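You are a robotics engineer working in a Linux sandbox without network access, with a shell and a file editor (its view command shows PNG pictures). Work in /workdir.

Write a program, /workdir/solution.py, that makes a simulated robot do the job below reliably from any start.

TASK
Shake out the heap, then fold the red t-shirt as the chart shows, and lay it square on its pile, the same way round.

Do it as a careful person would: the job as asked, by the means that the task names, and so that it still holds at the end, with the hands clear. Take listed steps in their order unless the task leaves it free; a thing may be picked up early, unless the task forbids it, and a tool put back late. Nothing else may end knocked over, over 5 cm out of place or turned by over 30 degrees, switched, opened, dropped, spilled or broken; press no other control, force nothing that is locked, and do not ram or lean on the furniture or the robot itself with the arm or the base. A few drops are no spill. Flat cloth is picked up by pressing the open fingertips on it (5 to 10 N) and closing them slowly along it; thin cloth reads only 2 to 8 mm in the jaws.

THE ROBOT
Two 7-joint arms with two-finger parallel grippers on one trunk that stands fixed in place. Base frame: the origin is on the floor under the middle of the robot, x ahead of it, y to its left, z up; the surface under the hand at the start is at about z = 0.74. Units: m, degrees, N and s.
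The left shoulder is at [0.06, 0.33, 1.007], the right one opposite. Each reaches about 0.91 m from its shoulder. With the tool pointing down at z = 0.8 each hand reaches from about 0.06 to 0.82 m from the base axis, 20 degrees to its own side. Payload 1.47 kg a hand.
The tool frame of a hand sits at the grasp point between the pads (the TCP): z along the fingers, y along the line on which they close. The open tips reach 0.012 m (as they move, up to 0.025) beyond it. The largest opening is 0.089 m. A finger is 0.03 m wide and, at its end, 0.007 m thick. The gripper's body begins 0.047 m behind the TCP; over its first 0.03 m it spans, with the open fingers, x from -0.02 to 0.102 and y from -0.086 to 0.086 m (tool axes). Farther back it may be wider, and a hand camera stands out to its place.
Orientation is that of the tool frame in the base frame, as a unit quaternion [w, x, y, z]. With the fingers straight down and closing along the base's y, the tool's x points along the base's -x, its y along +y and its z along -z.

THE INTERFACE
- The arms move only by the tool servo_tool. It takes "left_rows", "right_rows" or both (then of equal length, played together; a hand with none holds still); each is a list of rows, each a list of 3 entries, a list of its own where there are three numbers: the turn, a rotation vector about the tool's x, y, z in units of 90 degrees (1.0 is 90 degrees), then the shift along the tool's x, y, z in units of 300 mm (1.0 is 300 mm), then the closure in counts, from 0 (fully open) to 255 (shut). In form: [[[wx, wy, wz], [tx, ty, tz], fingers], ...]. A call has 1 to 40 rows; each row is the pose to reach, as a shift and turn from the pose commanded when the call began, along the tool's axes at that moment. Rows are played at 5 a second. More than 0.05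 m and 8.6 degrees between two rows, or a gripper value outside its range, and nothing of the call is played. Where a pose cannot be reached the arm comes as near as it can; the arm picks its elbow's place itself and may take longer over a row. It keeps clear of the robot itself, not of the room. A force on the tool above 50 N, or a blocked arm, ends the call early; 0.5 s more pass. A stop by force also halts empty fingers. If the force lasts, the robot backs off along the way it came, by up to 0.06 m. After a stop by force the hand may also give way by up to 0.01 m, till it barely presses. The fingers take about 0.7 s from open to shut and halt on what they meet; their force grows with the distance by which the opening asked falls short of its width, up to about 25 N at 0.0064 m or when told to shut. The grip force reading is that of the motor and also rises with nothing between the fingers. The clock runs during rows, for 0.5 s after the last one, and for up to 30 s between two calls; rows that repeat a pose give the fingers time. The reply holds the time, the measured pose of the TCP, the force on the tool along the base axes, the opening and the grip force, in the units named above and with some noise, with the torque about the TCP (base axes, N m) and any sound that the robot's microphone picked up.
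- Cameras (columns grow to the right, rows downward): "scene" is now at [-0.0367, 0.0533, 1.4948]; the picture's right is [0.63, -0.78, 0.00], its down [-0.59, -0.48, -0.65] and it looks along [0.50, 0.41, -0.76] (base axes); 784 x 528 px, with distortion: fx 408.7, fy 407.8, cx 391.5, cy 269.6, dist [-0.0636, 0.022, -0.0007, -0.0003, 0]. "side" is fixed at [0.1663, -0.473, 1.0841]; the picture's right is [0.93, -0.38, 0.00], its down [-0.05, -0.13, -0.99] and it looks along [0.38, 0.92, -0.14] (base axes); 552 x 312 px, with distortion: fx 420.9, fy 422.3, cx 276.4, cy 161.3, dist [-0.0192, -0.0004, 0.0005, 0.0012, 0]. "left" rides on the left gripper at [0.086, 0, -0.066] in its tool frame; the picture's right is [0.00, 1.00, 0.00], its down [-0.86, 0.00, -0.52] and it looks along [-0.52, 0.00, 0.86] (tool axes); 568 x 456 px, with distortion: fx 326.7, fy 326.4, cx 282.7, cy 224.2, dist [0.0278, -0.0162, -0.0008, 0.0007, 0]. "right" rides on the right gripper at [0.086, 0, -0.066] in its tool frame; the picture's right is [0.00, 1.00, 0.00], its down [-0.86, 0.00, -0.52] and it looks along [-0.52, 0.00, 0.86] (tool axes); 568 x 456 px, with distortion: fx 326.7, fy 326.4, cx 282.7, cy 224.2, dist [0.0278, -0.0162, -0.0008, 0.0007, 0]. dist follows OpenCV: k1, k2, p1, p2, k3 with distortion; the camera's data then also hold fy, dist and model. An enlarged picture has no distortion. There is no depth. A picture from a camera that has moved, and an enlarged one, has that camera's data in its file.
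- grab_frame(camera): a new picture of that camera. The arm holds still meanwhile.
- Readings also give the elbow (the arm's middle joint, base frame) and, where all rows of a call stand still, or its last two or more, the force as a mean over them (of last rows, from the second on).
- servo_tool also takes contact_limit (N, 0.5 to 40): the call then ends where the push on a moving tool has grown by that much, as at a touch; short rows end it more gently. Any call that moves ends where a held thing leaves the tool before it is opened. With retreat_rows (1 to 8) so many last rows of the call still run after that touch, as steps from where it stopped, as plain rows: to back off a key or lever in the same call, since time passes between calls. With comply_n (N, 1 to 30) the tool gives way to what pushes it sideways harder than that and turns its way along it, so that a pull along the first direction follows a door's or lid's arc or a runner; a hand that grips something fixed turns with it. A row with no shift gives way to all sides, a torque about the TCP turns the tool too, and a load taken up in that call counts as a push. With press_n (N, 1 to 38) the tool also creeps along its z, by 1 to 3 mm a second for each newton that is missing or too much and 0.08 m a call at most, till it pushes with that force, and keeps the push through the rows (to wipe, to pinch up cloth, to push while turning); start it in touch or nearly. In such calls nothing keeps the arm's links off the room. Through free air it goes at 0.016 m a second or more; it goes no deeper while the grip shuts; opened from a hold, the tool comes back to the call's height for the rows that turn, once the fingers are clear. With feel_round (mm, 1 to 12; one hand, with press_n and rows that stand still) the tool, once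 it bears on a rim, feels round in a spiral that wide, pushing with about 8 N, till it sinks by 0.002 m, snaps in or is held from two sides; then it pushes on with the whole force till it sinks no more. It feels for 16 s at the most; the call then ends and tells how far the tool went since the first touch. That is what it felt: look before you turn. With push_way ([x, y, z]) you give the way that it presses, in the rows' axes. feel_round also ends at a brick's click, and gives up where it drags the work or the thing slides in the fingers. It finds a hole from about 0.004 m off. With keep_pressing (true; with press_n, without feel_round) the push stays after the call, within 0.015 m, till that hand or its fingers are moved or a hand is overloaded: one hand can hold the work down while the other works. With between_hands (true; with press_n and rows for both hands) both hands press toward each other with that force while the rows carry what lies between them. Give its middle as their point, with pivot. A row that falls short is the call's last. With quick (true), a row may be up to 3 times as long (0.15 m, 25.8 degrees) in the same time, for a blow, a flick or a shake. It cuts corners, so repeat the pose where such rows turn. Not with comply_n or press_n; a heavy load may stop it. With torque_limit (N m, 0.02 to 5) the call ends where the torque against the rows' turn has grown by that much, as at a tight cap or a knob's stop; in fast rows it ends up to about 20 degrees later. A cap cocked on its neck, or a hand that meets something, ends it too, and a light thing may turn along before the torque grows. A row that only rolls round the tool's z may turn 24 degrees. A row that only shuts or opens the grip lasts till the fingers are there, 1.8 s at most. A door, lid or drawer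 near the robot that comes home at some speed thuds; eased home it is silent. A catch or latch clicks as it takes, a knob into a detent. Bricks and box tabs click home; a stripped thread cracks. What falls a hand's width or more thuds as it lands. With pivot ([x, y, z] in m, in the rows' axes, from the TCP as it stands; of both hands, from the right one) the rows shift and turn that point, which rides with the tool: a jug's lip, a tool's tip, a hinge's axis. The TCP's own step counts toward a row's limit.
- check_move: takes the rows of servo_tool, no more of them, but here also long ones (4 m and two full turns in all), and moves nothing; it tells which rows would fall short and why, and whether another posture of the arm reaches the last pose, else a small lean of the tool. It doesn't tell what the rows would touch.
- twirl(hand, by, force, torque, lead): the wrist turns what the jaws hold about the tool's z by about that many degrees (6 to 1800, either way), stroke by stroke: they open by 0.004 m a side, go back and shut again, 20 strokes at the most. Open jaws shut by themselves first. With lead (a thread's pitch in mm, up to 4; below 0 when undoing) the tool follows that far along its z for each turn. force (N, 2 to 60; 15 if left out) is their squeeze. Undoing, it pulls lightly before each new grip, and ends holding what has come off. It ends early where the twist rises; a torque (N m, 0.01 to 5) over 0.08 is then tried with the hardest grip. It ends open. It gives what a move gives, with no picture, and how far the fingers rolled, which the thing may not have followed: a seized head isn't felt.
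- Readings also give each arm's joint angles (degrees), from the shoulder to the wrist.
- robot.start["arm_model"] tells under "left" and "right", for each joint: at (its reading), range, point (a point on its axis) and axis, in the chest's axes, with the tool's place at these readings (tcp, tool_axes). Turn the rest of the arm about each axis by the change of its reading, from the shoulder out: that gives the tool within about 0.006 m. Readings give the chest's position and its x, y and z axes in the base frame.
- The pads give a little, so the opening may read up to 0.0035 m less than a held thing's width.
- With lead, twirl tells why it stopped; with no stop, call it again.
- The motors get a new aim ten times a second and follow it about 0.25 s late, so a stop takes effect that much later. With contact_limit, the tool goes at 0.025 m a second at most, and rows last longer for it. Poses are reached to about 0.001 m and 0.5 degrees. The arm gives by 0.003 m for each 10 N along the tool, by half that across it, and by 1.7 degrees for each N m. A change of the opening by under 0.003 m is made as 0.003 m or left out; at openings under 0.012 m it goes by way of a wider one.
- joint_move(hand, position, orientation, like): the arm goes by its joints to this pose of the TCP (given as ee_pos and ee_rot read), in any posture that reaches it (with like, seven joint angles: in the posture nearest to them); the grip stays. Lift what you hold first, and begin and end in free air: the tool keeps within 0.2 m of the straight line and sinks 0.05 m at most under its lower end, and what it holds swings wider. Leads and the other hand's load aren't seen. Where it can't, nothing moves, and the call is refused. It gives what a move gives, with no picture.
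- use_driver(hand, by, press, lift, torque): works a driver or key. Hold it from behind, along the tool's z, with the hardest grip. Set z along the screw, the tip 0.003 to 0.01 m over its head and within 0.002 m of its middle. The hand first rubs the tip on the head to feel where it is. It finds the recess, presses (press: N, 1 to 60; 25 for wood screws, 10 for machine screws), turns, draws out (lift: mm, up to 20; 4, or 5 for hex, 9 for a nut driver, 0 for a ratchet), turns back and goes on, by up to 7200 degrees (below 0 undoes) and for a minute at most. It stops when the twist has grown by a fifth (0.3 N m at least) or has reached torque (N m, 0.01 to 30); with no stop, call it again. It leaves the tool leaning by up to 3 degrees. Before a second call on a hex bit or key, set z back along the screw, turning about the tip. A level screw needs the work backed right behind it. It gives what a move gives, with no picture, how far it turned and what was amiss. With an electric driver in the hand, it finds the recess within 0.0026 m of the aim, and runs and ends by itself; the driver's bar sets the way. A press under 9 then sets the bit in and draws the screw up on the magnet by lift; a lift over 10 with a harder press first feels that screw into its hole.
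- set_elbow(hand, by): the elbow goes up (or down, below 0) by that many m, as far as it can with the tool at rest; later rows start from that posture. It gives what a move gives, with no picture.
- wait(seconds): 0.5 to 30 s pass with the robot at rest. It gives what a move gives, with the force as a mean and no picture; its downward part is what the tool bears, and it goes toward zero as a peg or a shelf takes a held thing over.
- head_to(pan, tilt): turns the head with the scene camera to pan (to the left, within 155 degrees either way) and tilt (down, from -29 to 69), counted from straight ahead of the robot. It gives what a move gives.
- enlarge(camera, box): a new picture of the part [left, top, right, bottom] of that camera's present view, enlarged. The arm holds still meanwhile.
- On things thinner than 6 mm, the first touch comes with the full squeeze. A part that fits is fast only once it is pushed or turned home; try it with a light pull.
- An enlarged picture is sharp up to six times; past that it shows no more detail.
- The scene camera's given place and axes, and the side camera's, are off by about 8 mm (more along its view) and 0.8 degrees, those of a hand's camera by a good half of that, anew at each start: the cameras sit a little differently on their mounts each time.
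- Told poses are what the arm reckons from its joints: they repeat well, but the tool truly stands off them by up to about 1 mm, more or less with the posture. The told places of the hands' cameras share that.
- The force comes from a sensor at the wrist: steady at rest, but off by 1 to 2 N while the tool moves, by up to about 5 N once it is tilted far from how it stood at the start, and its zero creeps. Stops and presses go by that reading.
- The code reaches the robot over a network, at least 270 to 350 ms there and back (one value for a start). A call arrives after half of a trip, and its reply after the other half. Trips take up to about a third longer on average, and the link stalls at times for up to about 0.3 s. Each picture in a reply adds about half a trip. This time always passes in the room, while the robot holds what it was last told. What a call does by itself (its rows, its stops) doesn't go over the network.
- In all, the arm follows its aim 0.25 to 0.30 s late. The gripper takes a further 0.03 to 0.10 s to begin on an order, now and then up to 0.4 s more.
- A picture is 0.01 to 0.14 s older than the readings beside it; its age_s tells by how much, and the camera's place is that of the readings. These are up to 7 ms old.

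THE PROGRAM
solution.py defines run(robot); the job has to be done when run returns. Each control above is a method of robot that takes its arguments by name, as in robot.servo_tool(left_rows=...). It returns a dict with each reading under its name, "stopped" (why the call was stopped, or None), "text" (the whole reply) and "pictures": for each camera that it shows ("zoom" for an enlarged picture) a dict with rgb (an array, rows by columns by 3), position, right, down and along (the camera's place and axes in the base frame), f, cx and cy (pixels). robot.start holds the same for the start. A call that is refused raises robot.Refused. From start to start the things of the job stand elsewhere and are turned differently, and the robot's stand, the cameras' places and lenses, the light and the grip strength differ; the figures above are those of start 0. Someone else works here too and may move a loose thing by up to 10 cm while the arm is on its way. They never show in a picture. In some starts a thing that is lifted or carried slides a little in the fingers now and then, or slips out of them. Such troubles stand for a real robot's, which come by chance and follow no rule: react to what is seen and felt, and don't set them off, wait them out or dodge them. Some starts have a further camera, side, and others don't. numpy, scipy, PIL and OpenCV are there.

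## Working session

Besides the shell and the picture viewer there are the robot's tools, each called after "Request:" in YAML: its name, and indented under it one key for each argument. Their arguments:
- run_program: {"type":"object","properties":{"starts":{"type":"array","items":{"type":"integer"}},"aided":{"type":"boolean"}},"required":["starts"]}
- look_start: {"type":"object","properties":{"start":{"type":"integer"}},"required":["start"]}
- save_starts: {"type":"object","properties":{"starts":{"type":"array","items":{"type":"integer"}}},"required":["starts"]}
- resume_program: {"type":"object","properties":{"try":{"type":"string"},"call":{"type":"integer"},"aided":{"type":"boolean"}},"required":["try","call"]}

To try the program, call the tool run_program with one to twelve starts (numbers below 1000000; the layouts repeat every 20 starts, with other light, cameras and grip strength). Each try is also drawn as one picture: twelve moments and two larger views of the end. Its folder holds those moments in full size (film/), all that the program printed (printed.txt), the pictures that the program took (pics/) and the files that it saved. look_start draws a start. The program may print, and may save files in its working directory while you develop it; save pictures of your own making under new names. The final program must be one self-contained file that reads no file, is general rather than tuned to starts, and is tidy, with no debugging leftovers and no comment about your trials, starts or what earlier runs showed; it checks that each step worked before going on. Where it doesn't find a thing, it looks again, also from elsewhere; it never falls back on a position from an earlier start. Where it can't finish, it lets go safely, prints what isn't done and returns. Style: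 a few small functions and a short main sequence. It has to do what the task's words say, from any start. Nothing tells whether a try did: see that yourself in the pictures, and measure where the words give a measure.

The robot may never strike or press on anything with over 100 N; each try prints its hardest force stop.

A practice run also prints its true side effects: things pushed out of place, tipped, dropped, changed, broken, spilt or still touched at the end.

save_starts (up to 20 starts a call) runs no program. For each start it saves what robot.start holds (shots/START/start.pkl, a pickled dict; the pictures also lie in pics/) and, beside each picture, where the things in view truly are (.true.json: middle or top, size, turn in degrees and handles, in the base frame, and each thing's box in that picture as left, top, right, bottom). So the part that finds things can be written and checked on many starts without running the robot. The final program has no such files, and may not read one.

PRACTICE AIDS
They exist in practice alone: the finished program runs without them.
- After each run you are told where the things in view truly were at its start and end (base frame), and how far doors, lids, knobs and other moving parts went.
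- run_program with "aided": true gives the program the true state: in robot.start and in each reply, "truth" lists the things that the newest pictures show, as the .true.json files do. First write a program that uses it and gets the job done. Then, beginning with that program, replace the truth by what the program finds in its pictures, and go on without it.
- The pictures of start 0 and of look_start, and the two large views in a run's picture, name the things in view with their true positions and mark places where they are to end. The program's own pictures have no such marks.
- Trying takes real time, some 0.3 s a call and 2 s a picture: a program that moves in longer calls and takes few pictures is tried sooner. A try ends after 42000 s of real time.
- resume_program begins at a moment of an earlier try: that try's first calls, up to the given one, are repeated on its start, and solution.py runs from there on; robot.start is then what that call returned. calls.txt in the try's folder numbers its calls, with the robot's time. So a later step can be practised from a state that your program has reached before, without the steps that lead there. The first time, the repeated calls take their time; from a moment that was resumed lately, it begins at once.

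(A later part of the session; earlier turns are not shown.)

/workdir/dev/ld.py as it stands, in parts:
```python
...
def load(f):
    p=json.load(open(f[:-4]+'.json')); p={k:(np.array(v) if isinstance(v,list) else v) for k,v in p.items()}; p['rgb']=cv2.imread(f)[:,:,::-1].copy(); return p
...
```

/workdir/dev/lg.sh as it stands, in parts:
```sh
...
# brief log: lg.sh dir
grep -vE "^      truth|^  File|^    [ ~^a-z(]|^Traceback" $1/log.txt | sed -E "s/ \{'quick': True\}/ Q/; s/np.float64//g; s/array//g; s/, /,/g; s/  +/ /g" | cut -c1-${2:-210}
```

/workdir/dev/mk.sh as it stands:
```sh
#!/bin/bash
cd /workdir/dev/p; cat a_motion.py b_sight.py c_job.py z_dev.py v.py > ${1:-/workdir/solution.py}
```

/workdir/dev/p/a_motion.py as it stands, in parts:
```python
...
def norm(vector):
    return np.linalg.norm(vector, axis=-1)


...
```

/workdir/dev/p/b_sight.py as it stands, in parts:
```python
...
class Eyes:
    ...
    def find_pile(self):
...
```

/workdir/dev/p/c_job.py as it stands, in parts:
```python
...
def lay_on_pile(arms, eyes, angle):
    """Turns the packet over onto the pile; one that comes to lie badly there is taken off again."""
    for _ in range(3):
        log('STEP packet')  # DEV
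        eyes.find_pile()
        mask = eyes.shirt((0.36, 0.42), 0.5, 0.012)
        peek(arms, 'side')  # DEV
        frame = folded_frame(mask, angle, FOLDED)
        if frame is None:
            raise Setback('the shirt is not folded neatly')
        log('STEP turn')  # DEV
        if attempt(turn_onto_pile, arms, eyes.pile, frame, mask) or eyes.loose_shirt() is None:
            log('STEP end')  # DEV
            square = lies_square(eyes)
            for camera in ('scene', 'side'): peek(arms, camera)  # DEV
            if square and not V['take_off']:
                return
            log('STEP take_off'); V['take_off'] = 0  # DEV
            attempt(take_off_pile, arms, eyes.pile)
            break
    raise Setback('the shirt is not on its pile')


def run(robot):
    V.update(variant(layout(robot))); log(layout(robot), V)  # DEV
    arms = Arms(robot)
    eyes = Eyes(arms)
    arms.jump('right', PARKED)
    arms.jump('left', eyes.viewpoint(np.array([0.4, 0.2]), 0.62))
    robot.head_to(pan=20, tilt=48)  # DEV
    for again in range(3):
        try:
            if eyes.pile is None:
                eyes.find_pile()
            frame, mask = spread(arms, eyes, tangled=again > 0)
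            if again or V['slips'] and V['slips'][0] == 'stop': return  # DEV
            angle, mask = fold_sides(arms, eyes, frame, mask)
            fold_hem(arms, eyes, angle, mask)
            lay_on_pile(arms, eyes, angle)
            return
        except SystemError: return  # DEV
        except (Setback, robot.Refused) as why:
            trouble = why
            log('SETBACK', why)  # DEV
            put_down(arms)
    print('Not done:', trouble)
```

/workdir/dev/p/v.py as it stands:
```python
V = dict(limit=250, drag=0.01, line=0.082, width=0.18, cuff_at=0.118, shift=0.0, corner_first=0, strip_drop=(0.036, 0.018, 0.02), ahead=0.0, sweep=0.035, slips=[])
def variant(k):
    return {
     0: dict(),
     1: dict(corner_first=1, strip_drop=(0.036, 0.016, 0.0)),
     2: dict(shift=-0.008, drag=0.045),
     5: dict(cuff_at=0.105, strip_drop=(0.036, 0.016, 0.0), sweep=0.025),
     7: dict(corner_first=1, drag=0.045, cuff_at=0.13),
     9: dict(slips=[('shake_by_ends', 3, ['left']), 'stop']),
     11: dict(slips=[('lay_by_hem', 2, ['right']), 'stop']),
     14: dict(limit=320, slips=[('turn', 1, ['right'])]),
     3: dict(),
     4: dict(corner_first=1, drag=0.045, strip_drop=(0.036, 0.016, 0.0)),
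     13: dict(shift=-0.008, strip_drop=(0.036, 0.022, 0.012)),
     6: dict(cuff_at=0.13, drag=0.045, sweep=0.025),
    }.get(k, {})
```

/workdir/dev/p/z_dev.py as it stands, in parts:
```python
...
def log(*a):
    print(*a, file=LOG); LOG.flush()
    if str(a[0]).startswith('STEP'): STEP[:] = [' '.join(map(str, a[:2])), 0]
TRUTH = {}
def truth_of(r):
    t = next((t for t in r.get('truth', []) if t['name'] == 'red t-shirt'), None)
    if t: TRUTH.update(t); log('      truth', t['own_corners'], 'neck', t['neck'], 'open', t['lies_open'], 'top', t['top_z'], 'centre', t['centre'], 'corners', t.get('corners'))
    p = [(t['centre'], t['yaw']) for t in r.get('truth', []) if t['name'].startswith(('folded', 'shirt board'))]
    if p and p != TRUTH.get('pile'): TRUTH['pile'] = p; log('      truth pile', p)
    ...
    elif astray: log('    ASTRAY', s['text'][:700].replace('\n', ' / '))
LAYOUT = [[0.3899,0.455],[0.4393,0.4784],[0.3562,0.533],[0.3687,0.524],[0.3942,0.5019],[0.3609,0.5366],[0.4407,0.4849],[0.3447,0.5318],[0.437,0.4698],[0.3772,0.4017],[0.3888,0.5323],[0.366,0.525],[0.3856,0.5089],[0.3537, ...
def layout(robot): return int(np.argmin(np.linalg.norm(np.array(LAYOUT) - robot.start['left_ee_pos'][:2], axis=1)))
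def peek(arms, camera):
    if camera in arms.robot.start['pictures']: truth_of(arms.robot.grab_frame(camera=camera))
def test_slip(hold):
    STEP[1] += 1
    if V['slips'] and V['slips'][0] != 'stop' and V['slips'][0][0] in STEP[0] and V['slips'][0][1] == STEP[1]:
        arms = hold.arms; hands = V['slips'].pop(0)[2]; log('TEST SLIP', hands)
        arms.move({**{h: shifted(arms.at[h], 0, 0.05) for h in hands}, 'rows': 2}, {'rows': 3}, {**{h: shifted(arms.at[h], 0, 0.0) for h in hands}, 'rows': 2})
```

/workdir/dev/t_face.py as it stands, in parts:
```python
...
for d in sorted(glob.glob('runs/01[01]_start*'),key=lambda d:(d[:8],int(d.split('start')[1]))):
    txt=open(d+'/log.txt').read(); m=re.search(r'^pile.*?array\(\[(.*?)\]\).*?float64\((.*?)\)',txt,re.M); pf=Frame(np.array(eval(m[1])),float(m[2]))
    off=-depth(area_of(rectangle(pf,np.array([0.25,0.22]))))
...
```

```bash
cd /workdir && python3 - <<'EOF'
import pickle,json,glob,numpy as np,re
out=[];pl=[]
for k in range(20):
    t=json.load(open(glob.glob(f'/workdir/shots/{k}/pics/*scene*.true.json')[0]))['things']
    out.append([x for x in t if x['name']=='red t-shirt'][0]['centre'][:2]); pl.append(max((x for x in t if x['name'].startswith('folded')),key=lambda x:x['centre'][2])['centre'][:2])
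print(out,pl)
for d in sorted(glob.glob('runs/012_*')):
    txt=open(d+'/log.txt').read(); c=eval(re.search(r'truth \[\[.*? centre (\[.*?\])',txt)[1])[:2]; dd=np.linalg.norm(np.array(out)-c,axis=1); print(d[-2:],dd.argmin(),np.sort(dd)[:2].round(3),end='; ')
s=open('dev/p/z_dev.py').read()
s=re.sub(r'LAYOUT = .*\ndef layout.*\n','LAYOUT = '+str([a+b for a,b in zip(out,pl)]).replace(' ','')+'''
def layout(robot):
    T = robot.start.get('truth') or []
    heap = [t['centre'][:2] for t in T if t['name'] == 'red t-shirt']; pile = sorted((t['centre'] for t in T if t['name'].startswith('folded')), key=lambda c: -c[2])
    if not heap: return -1
    key = list(heap[0]) + (list(pile[0][:2]) if pile else [])
    return int(np.argmin(np.linalg.norm(np.array(LAYOUT)[:, :len(key)] - key, axis=1)))
''',s)
open('dev/p/z_dev.py','w').write(s)
EOF
sed -n 90,200p dev/mock.py
```

```text
[[0.443, 0.434], [0.443, 0.434], [0.443, 0.434], [0.437, 0.416], [0.437, 0.416], [0.443, 0.434], [0.437, 0.416], [0.443, 0.434], [0.437, 0.416], [0.443, 0.434], [0.437, 0.416], [0.443, 0.434], [0.437, 0.416], [0.437, 0.416], [0.443, 0.434], [0.437, 0.416], [0.443, 0.434], [0.437, 0.416], [0.443, 0.434], [0.437, 0.416]] [[0.465, 0.06], [0.392, 0.055], [0.457, 0.074], [0.352, 0.03], [0.466, 0.052], [0.455, 0.039], [0.403, 0.077], [0.456, 0.071], [0.482, 0.077], [0.391, 0.067], [0.474, 0.076], [0.381, 0.058], [0.395, 0.065], [0.464, 0.084], [0.419, 0.039], [0.495, 0.071], [0.357, 0.061], [0.468, 0.071], [0.426, 0.069], [0.482, 0.055]]
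20 0 [0. 0.]; 21 0 [0. 0.]; 22 0 [0. 0.]; 23 3 [0. 0.]; 24 3 [0. 0.]; 25 0 [0. 0.]; 26 3 [0. 0.]; 27 0 [0. 0.]; 29 0 [0. 0.]; 31 0 [0. 0.]; 33 3 [0. 0.]; 34 0 [0. 0.];                         ids=ids[X[ids,2]>tipz-0.012] if len(ids) and X[ids,2].max()>tipz-0.0035 else ids[:0]
                        s.under[h].append((k,ids,X[ids]-(p+R@[0,k*o/2,e])))
                for k,ids,rel in s.under[h]:
                    c.w[ids]=0; c.kv[ids,:2]=((p+R@[0,k*o/2,e]+rel-X[ids])/dt*0.5)[:,:2]
                mid=np.nonzero((np.abs(L[:,0])<0.019)&(np.abs(L[:,1])<o/2)&(L[:,2]>e-0.04)&(L[:,2]<e+0.012))[0]; c.v[mid,2]+=0.14*(L[mid,2]>e-0.008)
                ins=mid[L[mid,2]<e+0.002]; n=s.layers(ins)
                if o<=max(0.006,n*0.0038) and len(ins):
                    for k,ids,rel in s.under[h]: c.w[ids]=1
                    s.under[h]=None; s.held[h]=(ins,L[ins]); s.gmax[h]=g; s.thick=getattr(s,'thick',{}); s.thick[h]=max(0.0033,n*0.002)
            if s.under[h] is not None and (g<g0 or g>=254 or s.low(h)>0.03):
                for k,ids,rel in s.under[h]: c.w[ids]=1
                s.under[h]=None
            if s.held[h] is not None:
                ids,rel=s.held[h]
                if g<s.gmax[h]-8 or s.rng.random()<s.slip*dt: c.w[ids]=1; s.held[h]=None; s.gmax[h]=255
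                else: c.w[ids]=0; c.kv[ids,:3]=(p+rel@R.T-X[ids])/dt
            for (o1,R1,hs),(o0,_,_) in zip(fb,old): bs.append((o0,R1,hs,(o1-o0)/dt,0.5,False))
        if near or s.calm<30:
            c.boxes(bs); c.advance(); s.busy+=dt; s.calm=s.calm+1 if np.percentile(np.abs(c.v[::7]).max(1),98)<0.012 else 0
        if s.filming and round(s.t*100)%50==0 and (near or s.calm<30): s.film.append(s.view())
    filming=False
    def idle(s,t):
        for _ in range(int(t*100)): s.tick(s.cmd)
    def truth(s):
        c=s.c; X=c.X; r=lambda p:np.round(p,3).tolist()
        return [dict(name='red t-shirt',centre=r(X.mean(0)),top_z=r(X[:,2].max()),lies_open=0,neck=r(X[c.vid(0,-.014)]),own_corners=[r(X[c.vid(u*k,v)]) for u,v in(HALF[5],HALF[2]) for k in(-1,1)])]+s.pile
    def reply(s,stopped=None):
        r={'time':round(s.t,1),'stopped':stopped,'text':'','pictures':{},'head pan, tilt':s.head}; T=np.zeros(3)
        if all(s.held[h] is not None for h in H):
            a,b=[s.held[h][0] for h in H]; X=s.c.X; ex=(np.linalg.norm(X[a][:,None]-X[b],axis=2)-np.linalg.norm(s.c.P[a][:,None,:2]-s.c.P[b][:,:2],axis=2)).max()
            d=X[a].mean(0)-X[b].mean(0); T=d/np.linalg.norm(d)*max(0,ex)*350
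        for h in H:
            P,R=s.pose(h); q=Rot.from_matrix(R).as_quat(); f=T*(1 if h=='right' else -1)+[0,0,max(0,0.003-s.low(h))*2000]+s.rng.normal(0,0.4,3)
            r.update({h+'_ee_pos':P.round(4).tolist(),h+'_ee_rot':[q[3],q[0],q[1],q[2]],h+'_joint angles':s.q[h].round(1).tolist(),h+'_ft_force':f.round(1).tolist(),h+'_mean force':f.round(1).tolist(),
                      h+'_opening':round(s.thick[h] if s.held[h] is not None else opn(s.g[h]),4),h+'_grip_force':20.0*(s.g[h]>200)})
        r['truth']=s.truth(); return r
    def rows(s,h,rows,quick):
        k=3 if quick else 1; p0,R0=s.cmd[h]; out=[(p0,R0,s.gc[h])]; q=s.q[h]; bad=None
        if not 1<=len(rows)<=40: raise Refused('rows')
        for i,(w,t,g) in enumerate(rows):
            p=p0+R0@np.array(t)*0.3; R=R0@Rot.from_rotvec(np.array(w)*np.pi/2).as_matrix()
            if k<9 and quick is not None and (np.linalg.norm(p-out[-1][0])>0.05*k or np.degrees(Rot.from_matrix(out[-1][1].T@R).magnitude())>8.6*k or not 0<=g<=255): raise Refused(f'row {i} too long')
            q2,e=ik(h,p,R,q,40); out.append((p,R,g))
            if e>0.003 and not bad: bad=f'{h} hand would fall short: row {i+1} by {e:.3f} at {p.round(3)} q {q2.round()}'
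            if np.abs(q2-q).max()>45 and quick is not None: print('  MOCK joint jump',h,round(s.t,1),q.round(),q2.round())
            q=q2
        return out,q,bad
    def check_move(s,**kw):
        s.idle(0.35); bad=[s.rows(h,kw[h+'_rows'],None)[2] for h in H if kw.get(h+'_rows')]
        return {'text':'; '.join(b for b in bad if b) or 'All rows can be reached','stopped':None}
    def servo_tool(s,quick=False,contact_limit=None,press_n=None,**kw):
        tr={}; s.n+=1
        for h in H:
            if kw.get(h+'_rows'):
                tr[h],s.q[h],bad=s.rows(h,kw[h+'_rows'],quick)
                if bad: print('  MOCK',round(s.t,1),bad)
        s.idle(0.18); had={h:s.held[h] is not None for h in H}; stop=None; aim=dict(s.cmd); creep={h:0 for h in H}
        for i in range(len(next(iter(tr.values())))-1):
            n=20
            if contact_limit: n=max(20,int(max(np.linalg.norm(t[i+1][0]-t[i][0]) for t in tr.values())/0.025*100))
            if all(np.allclose(t[i][0],t[i+1][0],atol=1e-5) for t in tr.values()): n=max(n,int(max(abs(t[i+1][2]-s.g[h])*(s.held[h] is None or t[i+1][2]<s.g[h]) for h,t in tr.items())/3.6))
            for k in range(1,n+1):
                for h,t in tr.items():
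                    a,b=t[i],t[i+1]; aim[h]=(a[0]+(b[0]-a[0])*k/n,a[1]+(b[1]-a[1])*k/n); s.gc[h]=a[2]+(b[2]-a[2])*k/n
                if press_n:
                    for h,t in tr.items():
                        if t[i+1][2]<=t[i][2]: creep[h]+=np.clip((s.low(h)-0.0005-0.0012*s.stack(h))*2,-0.02,0.02)*0.01
                        aim[h]=(aim[h][0]+aim[h][1][:,2]*creep[h],aim[h][1])
                s.tick(aim)
                if contact_limit and any(s.low(h)<0.003+0.0015*s.stack(h)-contact_limit/2000 for h in tr): stop='contact'; break
                if any(had[h] and s.held[h] is None and s.gc[h]>250 for h in H): stop='the held thing left the tool'; break
            if stop: break
        for h,t in tr.items(): s.cmd[h]=s.pose(h) if stop else aim[h]
        s.idle(0.5); r=s.reply(stop); s.idle(0.18); return r
    def stack(s,h):
        p,R=s.pose(h); L=(s.c.X-p)@R; return max(0,s.layers(np.nonzero((np.abs(L[:,0])<0.019)&(np.abs(L[:,1])<opn(s.g[h])/2+0.01)&(np.abs(L[:,2])<0.06))[0])-2)
    def joint_move(s,hand,position,orientation,like=None):
        o=orientation; R=Rot.from_quat([o[1],o[2],o[3],o[0]]).as_matrix(); q,e=ik(hand,np.array(position),R,like if like is not None else s.q[hand],300)
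        if e>0.002: raise Refused('joint_move short')
        s.q[hand]=q; s.cmd[hand]=(np.array(position),R); s.cur[hand]=[np.r_[position,R.ravel()]]*2; s.t+=3; s.idle(0.8); return s.reply()
    def head_to(s,pan,tilt): s.head=[pan,tilt]; s.idle(1.3); return s.reply()
    def wait(s,seconds): s.idle(seconds+0.35); return s.reply()
    def camera(s,k):
        p={a:b for a,b in s.pics0[k].items() if a!='rgb'}; p['dist']=np.zeros(5); p['fy']=p['f']
        if k in H:
            P,R=s.pose(k); p.update(position=P+R@[0.086,0,-0.066],right=R@[0,1,0],down=R@[-0.8555,0,-0.5179],along=R@[-0.5179,0,0.8555])
        if k=='scene':
            R=Rot.from_euler('ZY',s.head,degrees=True).as_matrix(); p.update(along=R[:,0],right=-R[:,1],down=-R[:,2])
        return p,s.pics0[k]['rgb'].shape[:2]
    def draw(s,o,A,f,cx,cy,hh,ww,hide=None):
        zb=np.zeros((hh,ww),'f'); out=np.zeros((hh,ww,4),'f')
        def put(V,T,at):
            d=(V-o)@A; z=np.where(d[:,2]>0.01,1/np.maximum(d[:,2],0.01),-1); RAST(v4(np.c_[f*d[:,0]*z+cx,f*d[:,1]*z+cy,z]),f32(at),i32(T),len(T),zb,out,ww,hh)
        c=s.c; X=c.X; N=np.cross(X[c.T[:,1]]-X[c.T[:,0]],X[c.T[:,2]]-X[c.T[:,0]]); N/=np.linalg.norm(N,axis=1)[:,None]+1e-12
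        at=np.zeros((len(c.T),3,4)); at[...,:2]=c.P[c.T][...,:2]; at[...,2]=(0.55+0.45*np.abs(N@[-0.3,-0.1,0.95]))[:,None]; at[...,3]=1+c.side[:,None]; put(X,c.T,at)
        for j,(b,R,hs,*_) in enumerate(s.pb):
            at=np.zeros((12,3,4)); at[...,:2]=(BOXV*hs)[BOXT][...,:2]-[0,hs[1]]; at[...,2]=np.r_[1,1,1,1,[0.6]*8][:,None]; at[...,3]=1 if hs[0]<0.1 else 3; put(b+(BOXV*hs)@R.T,BOXT,at)
        for h in H:
            P,R=s.pose(h)
            for b,R,hs in s.fingers(h)+([(P+R@[0,0,-0.13],R,np.array([0.03,0.05,0.085]))] if h!=hide else []): put(b+(BOXV*hs)@R.T,BOXT,np.tile([0,0,1,4.],(12,3,1)))
        u,v=np.meshgrid(np.arange(ww),np.arange(hh)); d=np.stack([(u-cx)/f,(v-cy)/f,np.ones((hh,ww))],-1)@A.T; G=o+d*((0.74-o[2])/np.minimum(d[...,2:],-1e-3))
        im=np.where(((G[...,0]>0.19)&(G[...,0]<1)&(G[...,1]>-0.1)&(G[...,1]<1.2))[...,None],np.array([205,172,122.])*(1+0.03*np.sin(G[...,:1]*700+np.sin(G[...,1:2]*40)*3)),[150,88,52.])
        k=np.round(out[...,3]).astype(int); m=(k==1)|(k==2)
        im[m]=TEX[k[m]-1,np.clip((10-out[...,1][m]*1000).astype(int),0,449),np.clip((out[...,0][m]*1000+240).astype(int),0,479)]*out[...,2][m][:,None]; im[k==3]=(150,105,60); im[k==4]=(25,22,20)
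        D=np.where(k>0,(o+d/np.maximum(zb,1e-3)[...,None])[...,2],0.74).astype('f'); D[k==4]=0.74
        im*=np.clip(1-45*(cv2.GaussianBlur(D,(0,0),2.5)-D),0.55,1.04)[...,None]
        return np.clip(cv2.GaussianBlur(im,(0,0),0.6)+s.rng.normal(0,1.5,im.shape),0,255).astype(np.uint8)
    def render(s,k):
        p,(hh,ww)=s.camera(k); dp,dR=s.cerr[k]; A=np.stack([p['right'],p['down'],p['along']],1)
        p['rgb']=s.draw(p['position']+A@dp,A@dR,p['f'],p['cx'],p['cy'],hh,ww,k); return p
    def view(s,o=(-0.15,-0.1,1.25),t=(0.44,0.38,0.85),f=330,hh=240,ww=300):
```

```bash
cd /workdir && python3 - <<'EOF'
import re
s=open('dev/p/z_dev.py').read()
a=s.index('def layout'); b=s.index('def peek')
s=s[:a]+'''def layout(pile): return int(np.argmin(np.linalg.norm(np.array(LAYOUT)[:, 2:] - (TRUTH['pile'][0][0][:2] if TRUTH.get('pile') else [9, 9]), axis=1))) if TRUTH.get('pile') else -1
'''+s[b:]
s=s.replace("p = [(t['centre'], t['yaw']) for t in r.get('truth', []) if t['name'].startswith(('folded', 'shirt board'))]","p = sorted([(t['centre'], t['yaw']) for t in r.get('truth', []) if t['name'].startswith(('folded', 'shirt board'))], key=lambda q: -q[0][2])")
open('dev/p/z_dev.py','w').write(s)
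s=open('dev/p/c_job.py').read()
s=s.replace("    V.update(variant(layout(robot))); log(layout(robot), V)  # DEV\n","")
s=s.replace("                eyes.find_pile()\n            frame, mask = spread","                eyes.find_pile()\n                V.update(variant(layout(0))); log('VARIANT', layout(0), V)  # DEV\n            frame, mask = spread")
s=s.replace("if again or V['slips'] and","if again > 1 or V['slips'] and")
open('dev/p/c_job.py','w').write(s)
open('dev/p/v.py','w').write('''V = dict(limit=330, shift=0.0, ahead=-0.001, take_off=0, slips=[])
def variant(k):
    return {
     1: dict(shift=-0.008),
     4: dict(shift=-0.008),
     16: dict(shift=-0.008),
     9: dict(slips=[('shake_by_ends', 3, ['left'])]),
     11: dict(slips=[('lay_by_hem', 2, ['right'])]),
     14: dict(limit=400, slips=[('STEP turn', 1, ['right'])]),
     18: dict(limit=400, take_off=1),
    }.get(k, {})
''')
EOF
sed -i 's/echo "== $s: $(head -1 $f | tr -d "\x27 " | cut -c1-230)"/echo "== $s: $(grep -m1 ^VARIANT $f | tr -d "\x27" | cut -c9-130)"/' dev/sm.sh; head -5 dev/sm.sh | cut -c1-200
dev/mk.sh && sed -n '/^if __name__/,$p' dev/mock.py; time python3 dev/mock.py 0,200,0 2>&1 | tail -15
```

```text
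#!/bin/bash
# summary of steps: sm.sh run [starts]
r=$1; shift; ds="$@"; [ -z "$ds" ] && ds=$(ls -d runs/${r}_start* | sed 's/.*start//' | sort -n)
for s in $ds; do f=runs/${r}_start$s/log.txt; echo "== $s: $(grep -m1 ^VARIANT $f | tr -d "'" | cut -c9-130)"
awk '/^  t[0-9]/{t=$1} /^STEP/{printf "%s%s@%s ", $2, ($2=="side"?$3:""), t} /^place/{printf "[lay %s %s %s] ", $(NF-4), $(NF-2), $NF} /MISSED|TEST SLIP|put_down failed/{printf "<%s %s %s> ", $1,$2,$3
if __name__=='__main__':
    for a in sys.argv[1:]: trial(*map(int,a.split(',')),film=bool(os.environ.get('FILM')))
trial 0 200 0 {'edges_mm': [-3.0, -16.0, -3.0, -20.0], 'top': 0.842, 'neck': [-0.008, 0.089], 'chest_z': 0.805, 'maxf': 4, 't': 159, 'busy': 106} real 91
real	1m32.474s
user	1m32.097s
sys	0m0.278s
```

```bash
cd /workdir && sed -n '/^def trial/,/^if __name__/p' dev/mock.py; d=$(ls -dt /tmp/mock/*/ 2>/dev/null | head -1); echo $d; grep -vE "^  t[0-9]|truth|PIC" $d/log.txt | sed -E 's/np.float64//g; s/array//g; s/(\.[0-9]{3})[0-9]+/\1/g' | cut -c1-170 | tail -60
```

```text
def trial(i,seed=0,turn=0,prog='/workdir/solution.py',film=False,**kw):
    from mont import mont
    d=f'/tmp/m/{i}_{seed}_{turn}'; os.system(f'rm -rf {d}'); os.makedirs(d); os.chdir(d); m=Mock(i,seed,turn,**kw); m.shots=[]; m.filming=film; t=time.time()
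    try: runpy.run_path(prog)['run'](m)
    finally:
        m.shots.append(m.above((0.45,0.38),0.8,320)); mont(m.shots,d+'/all.png',6,260); np.save('end.npy',m.c.X)
        if film: mont(m.film,d+'/film.png',8,200,['']*len(m.film))
        print('trial',i,seed,turn,m.score(),'real',round(time.time()-t))
    return m
if __name__=='__main__':
grep: /log.txt: No such file or directory
```

```bash
cd /workdir && grep -vE "^  t[0-9]|truth|PIC" /tmp/m/0_200_0/log.txt | sed -E 's/np.float64//g; s/array//g; s/(\.[0-9]{3})[0-9]+/\1/g' | cut -c1-150 | tail -50
```

```text
  jump right 3.8 [ 19. -23.  -1. 121.  -0.  82.  -2.]
  jump left 7.6 [ -7. -34.  20. 103.   6.  84.  12.]
pile Pile(frame=Frame(origin=([0.469, 0.061]), angle=(2.290)), size=([0.241, 0.197]), height=(0.050)) skew [0.003 0.006]
VARIANT 0 {'limit': 330, 'shift': 0.0, 'ahead': -0.001, 'take_off': 0, 'slips': []}
  hem misfit 0.26 (([0.294, 0.675]), ([0.219, 0.394]))
  print 805 0.086
STEP shake_by_ends0 {'left': (([0.616, 0.668]), -117), 'right': (([0.5  , 0.239]), 84)}
  pull 0.407 11.2
  hem misfit 0.56 (([0.315, 0.668]), ([0.279, 0.39 ]))
  print 718 0.087
STEP lay_by_hem1 {'left': (([0.314, 0.648]), -7), 'right': (([0.283, 0.41 ]), -7)}
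  pull 0.255 12.7
place Frame(origin=([0.235, 0.475]), angle=-16.0) frame Frame(origin=([0.235, 0.475]), angle=(-15.912)) lack body 0.016 sleeves 0.044 cover 0.906
  print 0 0
STEP side 1 Frame(origin=([0.235, 0.475]), angle=(-15.912)) line 0.086
fold_in [0.118 0.171] [0.118 0.021]
   widths 1 [70, 70, 72, 73, 74, 75, 77, 77, 80, 79, 81, 82, 85, 85] ends 0.003 0.424
   widths -1 [117, 163, 195, 178, 161, 150, 151, 150, 150, 150, 150, 150, 148, 141] ends 0.003 0.424
STEP side -1 Frame(origin=([0.235, 0.477]), angle=(-15.748)) line 0.089
fold_in [ 0.118 -0.178] [ 0.118 -0.02 ]
   widths 1 [71, 73, 72, 74, 74, 74, 73, 73, 72, 74, 73, 72, 73, 76] ends 0.001 0.425
   widths -1 [89, 94, 98, 99, 101, 99, 100, 101, 100, 102, 102, 105, 105, 102] ends 0.001 0.425
STEP hem fold
folded Frame(origin=([0.441, 0.414]), angle=(-14.406)) size [0.411 0.175] out [0.008 0.004] fill 0.991
spots [([0.209, 0.066]), ([ 0.203, -0.066])]
STEP packet
pile Pile(frame=Frame(origin=([0.471, 0.063]), angle=(3.179)), size=([0.242, 0.197]), height=(0.050)) skew [0.003 0.006]
folded Frame(origin=([0.34 , 0.439]), angle=(-16.406)) size [0.203 0.174] out [0.005 0.002] fill 0.986
STEP turn
spots [([0.097, 0.062]), ([ 0.098, -0.061])]
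packet held [0.063 0.   ] hang 0.169 track Frame(origin=([0.406, 0.06 ]), angle=(2.714))
STEP end
on pile edges [-0.111 -0.093  0.116  0.09 ] ball [-0.051  0.003]
```

Request:
run_program:
  starts: [40,41,43,44,46,48,49,51,54,55,56,58]
  aided: true

```text
start 40: the program ran to its end; ended at 190 s after 93 calls; force stops 0; side effects: none; picture: runs/013_start40/film.png
truly, at the start (base frame, m): red t-shirt middle [0.443, 0.434, 0.772], its own corners (two of the hem, then the upper outer ends) [[0.364, 0.43, 0.741], [0.436, 0.439, 0.741], [0.492, 0.336, 0.741], [0.388, 0.511, 0.741]], the middle of its top edge [0.527, 0.412, 0.745], 20% lying open; folded red t-shirt middle [0.465, 0.06, 0.779], turned -86.0 degrees; folded red t-shirt middle [0.477, 0.066, 0.758], turned -89.0 degrees; shirt board middle [0.47, 0.065, 0.746], turned -87.0 degrees
truly, at the end (base frame, m): red t-shirt middle [0.461, 0.059, 0.803], its own corners (two of the hem, then the upper outer ends) [[0.524, 0.108, 0.797], [0.525, 0.007, 0.794], [0.51, 0.084, 0.797], [0.527, 0.039, 0.816]], the middle of its top edge [0.588, 0.054, 0.779], 30% lying open; folded red t-shirt middle [0.465, 0.06, 0.779], turned -86.0 degrees; folded red t-shirt middle [0.477, 0.066, 0.758], turned -89.0 degrees; shirt board middle [0.47, 0.065, 0.746], turned -87.0 degrees

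start 41: the program ran to its end; ended at 266 s after 127 calls; force stops 0; side effects: none; picture: runs/013_start41/film.png
truly, at the start (base frame, m): red t-shirt middle [0.443, 0.434, 0.772], its own corners (two of the hem, then the upper outer ends) [[0.364, 0.43, 0.741], [0.436, 0.439, 0.741], [0.492, 0.336, 0.741], [0.388, 0.511, 0.741]], the middle of its top edge [0.527, 0.412, 0.745], 20% lying open; folded red t-shirt middle [0.392, 0.055, 0.779], turned -74.0 degrees; folded red t-shirt middle [0.402, 0.067, 0.758], turned -77.0 degrees; shirt board middle [0.396, 0.061, 0.746], turned -75.0 degrees
truly, at the end (base frame, m): red t-shirt middle [0.387, 0.058, 0.803], its own corners (two of the hem, then the upper outer ends) [[0.452, 0.106, 0.796], [0.483, 0.038, 0.798], [0.428, 0.099, 0.795], [0.439, 0.052, 0.817]], the middle of its top edge [0.501, 0.095, 0.788], 29% lying open; folded red t-shirt middle [0.392, 0.055, 0.779], turned -74.0 degrees; folded red t-shirt middle [0.402, 0.067, 0.758], turned -77.0 degrees; shirt board middle [0.396, 0.061, 0.746], turned -75.0 degrees

start 43: the program ran to its end; ended at 271 s after 133 calls; force stops 0; side effects: none; picture: runs/013_start43/film.png
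truly, at the start (base frame, m): red t-shirt middle [0.437, 0.416, 0.772], its own corners (two of the hem, then the upper outer ends) [[0.516, 0.421, 0.741], [0.444, 0.412, 0.741], [0.387, 0.514, 0.741], [0.492, 0.339, 0.741]], the middle of its top edge [0.353, 0.438, 0.745], 20% lying open; folded red t-shirt middle [0.352, 0.03, 0.779], turned -89.0 degrees; folded red t-shirt middle [0.362, 0.034, 0.758], turned -92.0 degrees; shirt board middle [0.358, 0.035, 0.746], turned -90.0 degrees
truly, at the end (base frame, m): red t-shirt middle [0.334, 0.032, 0.804], its own corners (two of the hem, then the upper outer ends) [[0.405, 0.099, 0.8], [0.39, -0.074, 0.809], [0.364, 0.015, 0.805], [0.367, 0.023, 0.815]], the middle of its top edge [0.462, 0.04, 0.791], 32% lying open; folded red t-shirt middle [0.352, 0.03, 0.779], turned -89.0 degrees; folded red t-shirt middle [0.362, 0.034, 0.758], turned -92.0 degrees; shirt board middle [0.358, 0.035, 0.746], turned -90.0 degrees

start 44: the program ran to its end; ended at 256 s after 125 calls; force stops 0; side effects: none; picture: runs/013_start44/film.png
truly, at the start (base frame, m): red t-shirt middle [0.437, 0.416, 0.772], its own corners (two of the hem, then the upper outer ends) [[0.516, 0.42, 0.741], [0.444, 0.411, 0.741], [0.388, 0.514, 0.741], [0.492, 0.339, 0.741]], the middle of its top edge [0.353, 0.438, 0.745], 20% lying open; folded red t-shirt middle [0.466, 0.052, 0.779], turned -91.0 degrees; folded red t-shirt middle [0.476, 0.054, 0.758], turned -94.0 degrees; shirt board middle [0.471, 0.057, 0.746], turned -93.0 degrees
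truly, at the end (base frame, m): red t-shirt middle [0.466, 0.064, 0.804], its own corners (two of the hem, then the upper outer ends) [[0.522, 0.081, 0.795], [0.511, -0.003, 0.804], [0.516, 0.087, 0.805], [0.527, 0.072, 0.817]], the middle of its top edge [0.591, 0.074, 0.769], 30% lying open; folded red t-shirt middle [0.466, 0.052, 0.779], turned -91.0 degrees; folded red t-shirt middle [0.476, 0.054, 0.758], turned -94.0 degrees; shirt board middle [0.471, 0.057, 0.746], turned -93.0 degrees

start 46: the program ran to its end; ended at 252 s after 126 calls; force stops 0; side effects: none; picture: runs/013_start46/film.png
truly, at the start (base frame, m): red t-shirt middle [0.437, 0.416, 0.772], its own corners (two of the hem, then the upper outer ends) [[0.516, 0.42, 0.741], [0.444, 0.411, 0.741], [0.388, 0.514, 0.741], [0.492, 0.339, 0.741]], the middle of its top edge [0.353, 0.438, 0.745], 20% lying open; folded red t-shirt middle [0.403, 0.077, 0.779], turned -106.0 degrees; folded red t-shirt middle [0.413, 0.078, 0.758], turned -108.0 degrees; shirt board middle [0.41, 0.08, 0.746], turned -107.0 degrees
truly, at the end (base frame, m): red t-shirt middle [0.387, 0.083, 0.803], its own corners (two of the hem, then the upper outer ends) [[0.473, 0.108, 0.794], [0.444, -0.03, 0.801], [0.414, 0.098, 0.8], [0.448, 0.097, 0.807]], the middle of its top edge [0.509, 0.052, 0.791], 30% lying open; folded red t-shirt middle [0.403, 0.077, 0.779], turned -106.0 degrees; folded red t-shirt middle [0.413, 0.078, 0.758], turned -108.0 degrees

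start 48: the program ran to its end; ended at 258 s after 124 calls; force stops 0; side effects: none; picture: runs/013_start48/film.png
truly, at the start (base frame, m): red t-shirt middle [0.437, 0.416, 0.772], its own corners (two of the hem, then the upper outer ends) [[0.516, 0.42, 0.741], [0.444, 0.411, 0.741], [0.388, 0.514, 0.741], [0.492, 0.339, 0.741]], the middle of its top edge [0.353, 0.438, 0.745], 20% lying open; folded red t-shirt middle [0.482, 0.077, 0.779], turned -101.0 degrees; folded red t-shirt middle [0.491, 0.075, 0.758], turned -104.0 degrees; shirt board middle [0.488, 0.081, 0.746], turned -102.0 degrees
truly, at the end (base frame, m): red t-shirt middle [0.476, 0.086, 0.802], its own corners (two of the hem, then the upper outer ends) [[0.568, 0.121, 0.812], [0.551, 0.008, 0.794], [0.507, 0.116, 0.795], [0.518, 0.052, 0.804]], the middle of its top edge [0.599, 0.077, 0.789], 30% lying open; folded red t-shirt middle [0.482, 0.077, 0.779], turned -101.0 degrees; folded red t-shirt middle [0.491, 0.075, 0.758], turned -104.0 degrees

start 49: the program ran to its end; ended at 379 s after 162 calls; force stops 0; side effects: none; picture: runs/013_start49/film.png
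truly, at the start (base frame, m): red t-shirt middle [0.443, 0.434, 0.772], its own corners (two of the hem, then the upper outer ends) [[0.364, 0.43, 0.741], [0.436, 0.439, 0.741], [0.492, 0.336, 0.741], [0.388, 0.511, 0.741]], the middle of its top edge [0.527, 0.412, 0.745], 20% lying open; folded red t-shirt middle [0.391, 0.067, 0.779], turned -83.0 degrees; folded red t-shirt middle [0.402, 0.077, 0.758], turned -85.0 degrees; shirt board middle [0.395, 0.072, 0.746], turned -84.0 degrees
truly, at the end (base frame, m): red t-shirt middle [0.502, 0.504, 0.748], its own corners (two of the hem, then the upper outer ends) [[0.306, 0.678, 0.742], [0.282, 0.359, 0.742], [0.525, 0.302, 0.769], [0.651, 0.667, 0.776]], the middle of its top edge [0.586, 0.495, 0.742], 75% lying open; folded red t-shirt middle [0.391, 0.067, 0.779], turned -83.0 degrees; folded red t-shirt middle [0.402, 0.077, 0.758], turned -85.0 degrees; shirt board middle [0.395, 0.072, 0.746], turned -84.0 degrees

start 51: the program ran to its end; ended at 350 s after 149 calls; force stops 0; side effects: none; picture: runs/013_start51/film.png
truly, at the start (base frame, m): red t-shirt middle [0.443, 0.434, 0.772], its own corners (two of the hem, then the upper outer ends) [[0.364, 0.43, 0.741], [0.436, 0.439, 0.741], [0.492, 0.336, 0.741], [0.388, 0.511, 0.741]], the middle of its top edge [0.527, 0.412, 0.745], 20% lying open; folded red t-shirt middle [0.38, 0.059, 0.779], turned -99.0 degrees; folded red t-shirt middle [0.39, 0.056, 0.758], turned -102.0 degrees; shirt board middle [0.386, 0.062, 0.746], turned -101.0 degrees
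truly, at the end (base frame, m): red t-shirt middle [0.547, 0.563, 0.749], its own corners (two of the hem, then the upper outer ends) [[0.572, 0.3, 0.742], [0.404, 0.488, 0.742], [0.545, 0.752, 0.742], [0.374, 0.546, 0.746]], the middle of its top edge [0.57, 0.726, 0.742], 50% lying open; folded red t-shirt middle [0.38, 0.059, 0.779], turned -99.0 degrees; folded red t-shirt middle [0.39, 0.056, 0.758], turned -102.0 degrees; shirt board middle [0.386, 0.062, 0.746], turned -101.0 degrees

start 54: the program ran to its end; ended at 422 s after 193 calls; force stops 0; side effects: none; picture: runs/013_start54/film.png
truly, at the start (base frame, m): red t-shirt middle [0.443, 0.434, 0.772], its own corners (two of the hem, then the upper outer ends) [[0.364, 0.43, 0.741], [0.436, 0.439, 0.741], [0.492, 0.336, 0.741], [0.388, 0.511, 0.741]], the middle of its top edge [0.527, 0.412, 0.745], 20% lying open; folded red t-shirt middle [0.419, 0.039, 0.779], turned -87.0 degrees; folded red t-shirt middle [0.43, 0.044, 0.758], turned -90.0 degrees; shirt board middle [0.424, 0.044, 0.746], turned -88.0 degrees
truly, at the end (base frame, m): red t-shirt middle [0.543, 0.571, 0.746], its own corners (two of the hem, then the upper outer ends) [[0.568, 0.298, 0.755], [0.37, 0.5, 0.745], [0.582, 0.787, 0.743], [0.383, 0.557, 0.743]], the middle of its top edge [0.585, 0.73, 0.742], 54% lying open; folded red t-shirt middle [0.419, 0.039, 0.779], turned -87.0 degrees; folded red t-shirt middle [0.43, 0.044, 0.758], turned -90.0 degrees; shirt board middle [0.424, 0.044, 0.746], turned -88.0 degrees

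start 55: the program ran to its end; ended at 248 s after 120 calls; force stops 0; side effects: none; picture: runs/013_start55/film.png
truly, at the start (base frame, m): red t-shirt middle [0.437, 0.416, 0.772], its own corners (two of the hem, then the upper outer ends) [[0.516, 0.421, 0.741], [0.444, 0.412, 0.741], [0.387, 0.514, 0.741], [0.492, 0.339, 0.741]], the middle of its top edge [0.353, 0.438, 0.745], 20% lying open; folded red t-shirt middle [0.495, 0.072, 0.779], turned -90.0 degrees; folded red t-shirt middle [0.505, 0.075, 0.758], turned -93.0 degrees; shirt board middle [0.501, 0.076, 0.746], turned -91.0 degrees
truly, at the end (base frame, m): red t-shirt middle [0.484, 0.079, 0.803], its own corners (two of the hem, then the upper outer ends) [[0.536, 0.144, 0.791], [0.555, -0.032, 0.809], [0.518, 0.101, 0.797], [0.552, 0.072, 0.796]], the middle of its top edge [0.616, 0.085, 0.785], 32% lying open; folded red t-shirt middle [0.495, 0.072, 0.779], turned -90.0 degrees; folded red t-shirt middle [0.505, 0.075, 0.758], turned -93.0 degrees

start 56: the program ran to its end; ended at 220 s after 112 calls; force stops 0; side effects: none; picture: runs/013_start56/film.png
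truly, at the start (base frame, m): red t-shirt middle [0.443, 0.434, 0.772], its own corners (two of the hem, then the upper outer ends) [[0.364, 0.43, 0.741], [0.436, 0.439, 0.741], [0.492, 0.336, 0.741], [0.388, 0.511, 0.741]], the middle of its top edge [0.527, 0.412, 0.745], 20% lying open; folded red t-shirt middle [0.357, 0.061, 0.779], turned -100.0 degrees; folded red t-shirt middle [0.366, 0.058, 0.758], turned -103.0 degrees; shirt board middle [0.363, 0.064, 0.746], turned -101.0 degrees
truly, at the end (base frame, m): red t-shirt middle [0.347, 0.07, 0.806], its own corners (two of the hem, then the upper outer ends) [[0.414, 0.092, 0.797], [0.357, 0.005, 0.798], [0.412, 0.066, 0.816], [0.432, 0.077, 0.81]], the middle of its top edge [0.482, 0.036, 0.78], 31% lying open; folded red t-shirt middle [0.357, 0.061, 0.779], turned -100.0 degrees; folded red t-shirt middle [0.366, 0.058, 0.758], turned -103.0 degrees; shirt board middle [0.363, 0.064, 0.746], turned -101.0 degrees

start 58: the program ran to its end; ended at 402 s after 186 calls; force stops 0; side effects: none; picture: runs/013_start58/film.png
truly, at the start (base frame, m): red t-shirt middle [0.443, 0.434, 0.772], its own corners (two of the hem, then the upper outer ends) [[0.364, 0.43, 0.741], [0.436, 0.439, 0.741], [0.492, 0.336, 0.741], [0.388, 0.511, 0.741]], the middle of its top edge [0.527, 0.412, 0.745], 20% lying open; folded red t-shirt middle [0.426, 0.069, 0.779], turned -77.0 degrees; folded red t-shirt middle [0.437, 0.081, 0.758], turned -80.0 degrees; shirt board middle [0.43, 0.074, 0.746], turned -78.0 degrees
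truly, at the end (base frame, m): red t-shirt middle [0.529, 0.513, 0.747], its own corners (two of the hem, then the upper outer ends) [[0.323, 0.372, 0.742], [0.359, 0.69, 0.744], [0.646, 0.733, 0.75], [0.558, 0.288, 0.745]], the middle of its top edge [0.517, 0.526, 0.746], 69% lying open; folded red t-shirt middle [0.432, 0.077, 0.779], turned -77.0 degrees; folded red t-shirt middle [0.442, 0.089, 0.758], turned -79.0 degrees
```

```bash
cd /workdir && dev/sm.sh 013; grep -h "^on pile" runs/013_*/log.txt | sed -E 's/(\.[0-9]{3})[0-9]+/\1/g'; python3 dev/en.py 013
```

```text
== 40: 0 {limit: 330, shift: 0.0, ahead: -0.001, take_off: 0, slips: []}
shake_by_ends0@t19.3 h0.48 lay_by_hem1@t52.2 [lay 0.008 0.038 0.971] side1@t80.7 side-1@t98.0 hem@t131.6 packet@t147.4 turn@t159.6 end@t185.8 t188.3
== 41: 1 {limit: 330, shift: -0.008, ahead: -0.001, take_off: 0, slips: []}
shake_by_ends0@t18.8 <SETBACK> shake_by_ends1@t46.0 h1.3 trail2@t73.9 shake_by_ends3@t93.5 h0.52 lay_by_hem4@t121.9 [lay 0.003 0.029 0.977] side1@t153.8 side-1@t170.6 hem@t204.4 packet@t221.8 turn@t233.4 end@t261.9 t264.3
== 43: 3 {limit: 330, shift: 0.0, ahead: -0.001, take_off: 0, slips: []}
shake_by_ends0@t19.3 h0.51 turn_round1@t52.2 h0.52 lay_by_hem2@t106.6 [lay 0.01 0.044 0.965] side1@t138.0 side-1@t174.8 hem@t209.0 packet@t226.2 turn@t238.6 end@t267.5 t269.8
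== 44: 4 {limit: 330, shift: -0.008, ahead: -0.001, take_off: 0, slips: []}
shake_by_ends0@t19.5 h0.55 turn_round1@t52.4 h0.48 lay_by_hem2@t108.8 [lay 0.01 0.057 0.949] side1@t137.2 <MISSED ['left'] Pinch(gap=0.03,> side-1@t179.7 hem@t195.8 packet@t212.9 turn@t224.4 end@t251.8 t254.2
== 46: 6 {limit: 330, shift: 0.0, ahead: -0.001, take_off: 0, slips: []}
shake_by_ends0@t19.1 h0.54 turn_round1@t54.0 h0.53 lay_by_hem2@t112.9 [lay 0.011 0.023 0.976] side1@t144.1 side-1@t161.5 hem@t180.7 <STOP> <SETBACK> packet@t205.0 turn@t216.3 end@t248.5 t250.8
== 48: 8 {limit: 330, shift: 0.0, ahead: -0.001, take_off: 0, slips: []}
shake_by_ends0@t19.5 h0.46 turn_round1@t54.8 h0.49 lay_by_hem2@t110.6 [lay 0.006 0.02 0.99] side1@t142.9 side-1@t162.3 hem@t196.9 packet@t214.1 turn@t225.9 end@t254.2 t256.5
== 49: 9 {limit: 330, shift: 0.0, ahead: -0.001, take_off: 0, slips: [(shake_by_ends, 3, [left])]}
shake_by_ends0@t19.6 <TEST SLIP ['left']> <SETBACK> shake_by_ends1@t53.9 h1.3 shake_by_ends2@t83.9 h1.3 shake_by_ends3@t111.2 h0.36 trail4@t144.4 shake_by_ends5@t166.9 h1.3 shake_by_ends6@t198.0 h0.37 turn_round7@t227.9 h0.42 lay_by_hem8@t282.8 [lay 0.008 0.03 0.967] h0.53 turn_round9@t316.0 t378.5
== 51: 11 {limit: 330, shift: 0.0, ahead: -0.001, take_off: 0, slips: [(lay_by_hem, 2, [right])]}
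shake_by_ends0@t19.4 h0.42 lay_by_hem1@t54.1 <TEST SLIP ['right']> <SETBACK> shake_by_ends2@t92.9 h1.3 shake_by_ends3@t124.5 h1.3 shake_by_ends4@t155.5 h1.3 trail5@t184.2 shake_by_ends6@t204.7 h1.3 shake_by_ends7@t235.0 h1.3 shake_by_ends8@t264.9 h1.3 shake_by_ends9@t293.9 h1.3 shake_by_ends10@t323.3 t349.7
== 54: 14 {limit: 400, shift: 0.0, ahead: -0.001, take_off: 0, slips: [(STEP turn, 1, [right])]}
shake_by_ends0@t19.4 h0.48 lay_by_hem1@t53.0 [lay 0.009 0.058 0.925] side1@t84.8 side-1@t118.3 hem@t152.6 packet@t169.4 turn@t180.9 <TEST SLIP ['right']> <SETBACK> packet@t219.3 <SETBACK> trail0@t233.7 shake_by_ends1@t254.1 h1.3 shake_by_ends2@t277.5 h1.24 turn_round3@t304.6 h1.3 shake_by_ends4@t361.0 h1.3 shake_by_ends5@t392.0 t421.4
== 55: 15 {limit: 330, shift: 0.0, ahead: -0.001, take_off: 0, slips: []}
shake_by_ends0@t19.5 h0.54 turn_round1@t56.3 h0.53 lay_by_hem2@t115.5 [lay 0.023 0.024 0.96] side1@t146.1 side-1@t165.3 hem@t183.9 packet@t200.8 turn@t212.5 end@t243.3 t245.8
== 56: 16 {limit: 330, shift: -0.008, ahead: -0.001, take_off: 0, slips: []}
shake_by_ends0@t19.3 h0.47 lay_by_hem1@t53.1 [lay 0.014 0.06 0.931] side1@t84.6 side-1@t118.7 hem@t152.7 packet@t169.7 turn@t181.2 end@t215.7 t218.0
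== 58: 18 {limit: 400, shift: 0.0, ahead: -0.001, take_off: 1, slips: []}
shake_by_ends0@t19.0 h0.46 shake_by_ends1@t54.5 h0.45 lay_by_hem2@t85.9 [lay 0.007 0.02 0.982] side1@t116.7 side-1@t134.2 hem@t166.9 packet@t184.3 turn@t196.9 end@t229.4 take_off@t231.9 <SETBACK> trail0@t261.0 shake_by_ends1@t281.6 h0.65 turn_round2@t310.3 h1.3 shake_by_ends3@t364.3 t397.5
on pile edges [-0.112 -0.098  0.122  0.091] ball [-0.031  0.003]
on pile edges [-0.108 -0.089  0.115  0.097] ball [-0.044  0.01 ]
on pile edges [-0.118 -0.109  0.11   0.1  ] ball [-0.047  0.011]
on pile edges [-0.106 -0.084  0.124  0.103] ball [-0.024  0.017]
on pile edges [-0.118 -0.103  0.109  0.096] ball [-0.047  0.003]
on pile edges [-0.108 -0.097  0.116  0.101] ball [-0.04   0.008]
on pile edges [-0.116 -0.104  0.12   0.104] ball [-0.034  0.012]
on pile edges [-0.121 -0.088  0.123  0.096] ball [-0.028  0.009]
on pile edges [-0.123 -0.104  0.118  0.101] ball [-0.037  0.009]
40 top 0.825 centre [-4. -1.] corners [[-102, 91], [-101, -85], [98, -105], [117, 84]] packet [0.217, 0.178, 0.006, 0.005, 0.977] pile err [2. 1.] -0.8
41 top 0.825 centre [-4.  4.] corners [[-103, 86], [-100, -86], [92, -90], [100, 96]] packet [0.205, 0.182, 0.005, 0.004, 0.989] pile err [2. 1.] -0.2
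43 top 0.829 centre [-18.   2.] corners [[-111, 98], [-111, -86], [95, -88], [99, 95]] packet [0.212, 0.193, 0.009, 0.007, 0.961] pile err [1. 2.] -0.3
44 top 0.831 centre [-0. 12.] corners [[-98, 94], [-91, -84], [126, -51], [110, 109]] packet [0.214, 0.182, 0.007, 0.003, 0.965] pile err [3. 3.] -0.6
46 top 0.83 centre [-17.   1.] corners [[-109, -89], [103, -76], [89, 93], [-112, 85]] packet [0.209, 0.19, 0.007, 0.003, 0.995] pile err [1. 3.] 0.2
48 top 0.824 centre [-8.  8.] corners [[-102, -89], [109, -67], [104, 100], [-101, 94]] packet [0.207, 0.188, 0.008, 0.003, 0.986] pile err [2. 1.] -0.6
55 top 0.826 centre [-11.   7.] corners [[-109, 97], [-100, -92], [102, -81], [90, 106]] packet [0.212, 0.204, 0.009, 0.005, 0.967] pile err [1. 2.] 0.0
56 top 0.83 centre [-11.   7.] corners [[-106, -82], [114, -77], [105, 92], [-104, 93]] packet [0.219, 0.192, 0.004, 0.007, 0.972] pile err [2. 1.] -0.4
58 top 0.769 centre [193. 403.] corners [[-40, 312], [212, 172], [367, 597], [67, 614]] packet [0.216, 0.194, 0.008, 0.002, 0.985] pile err [2. 1.] -0.5
```

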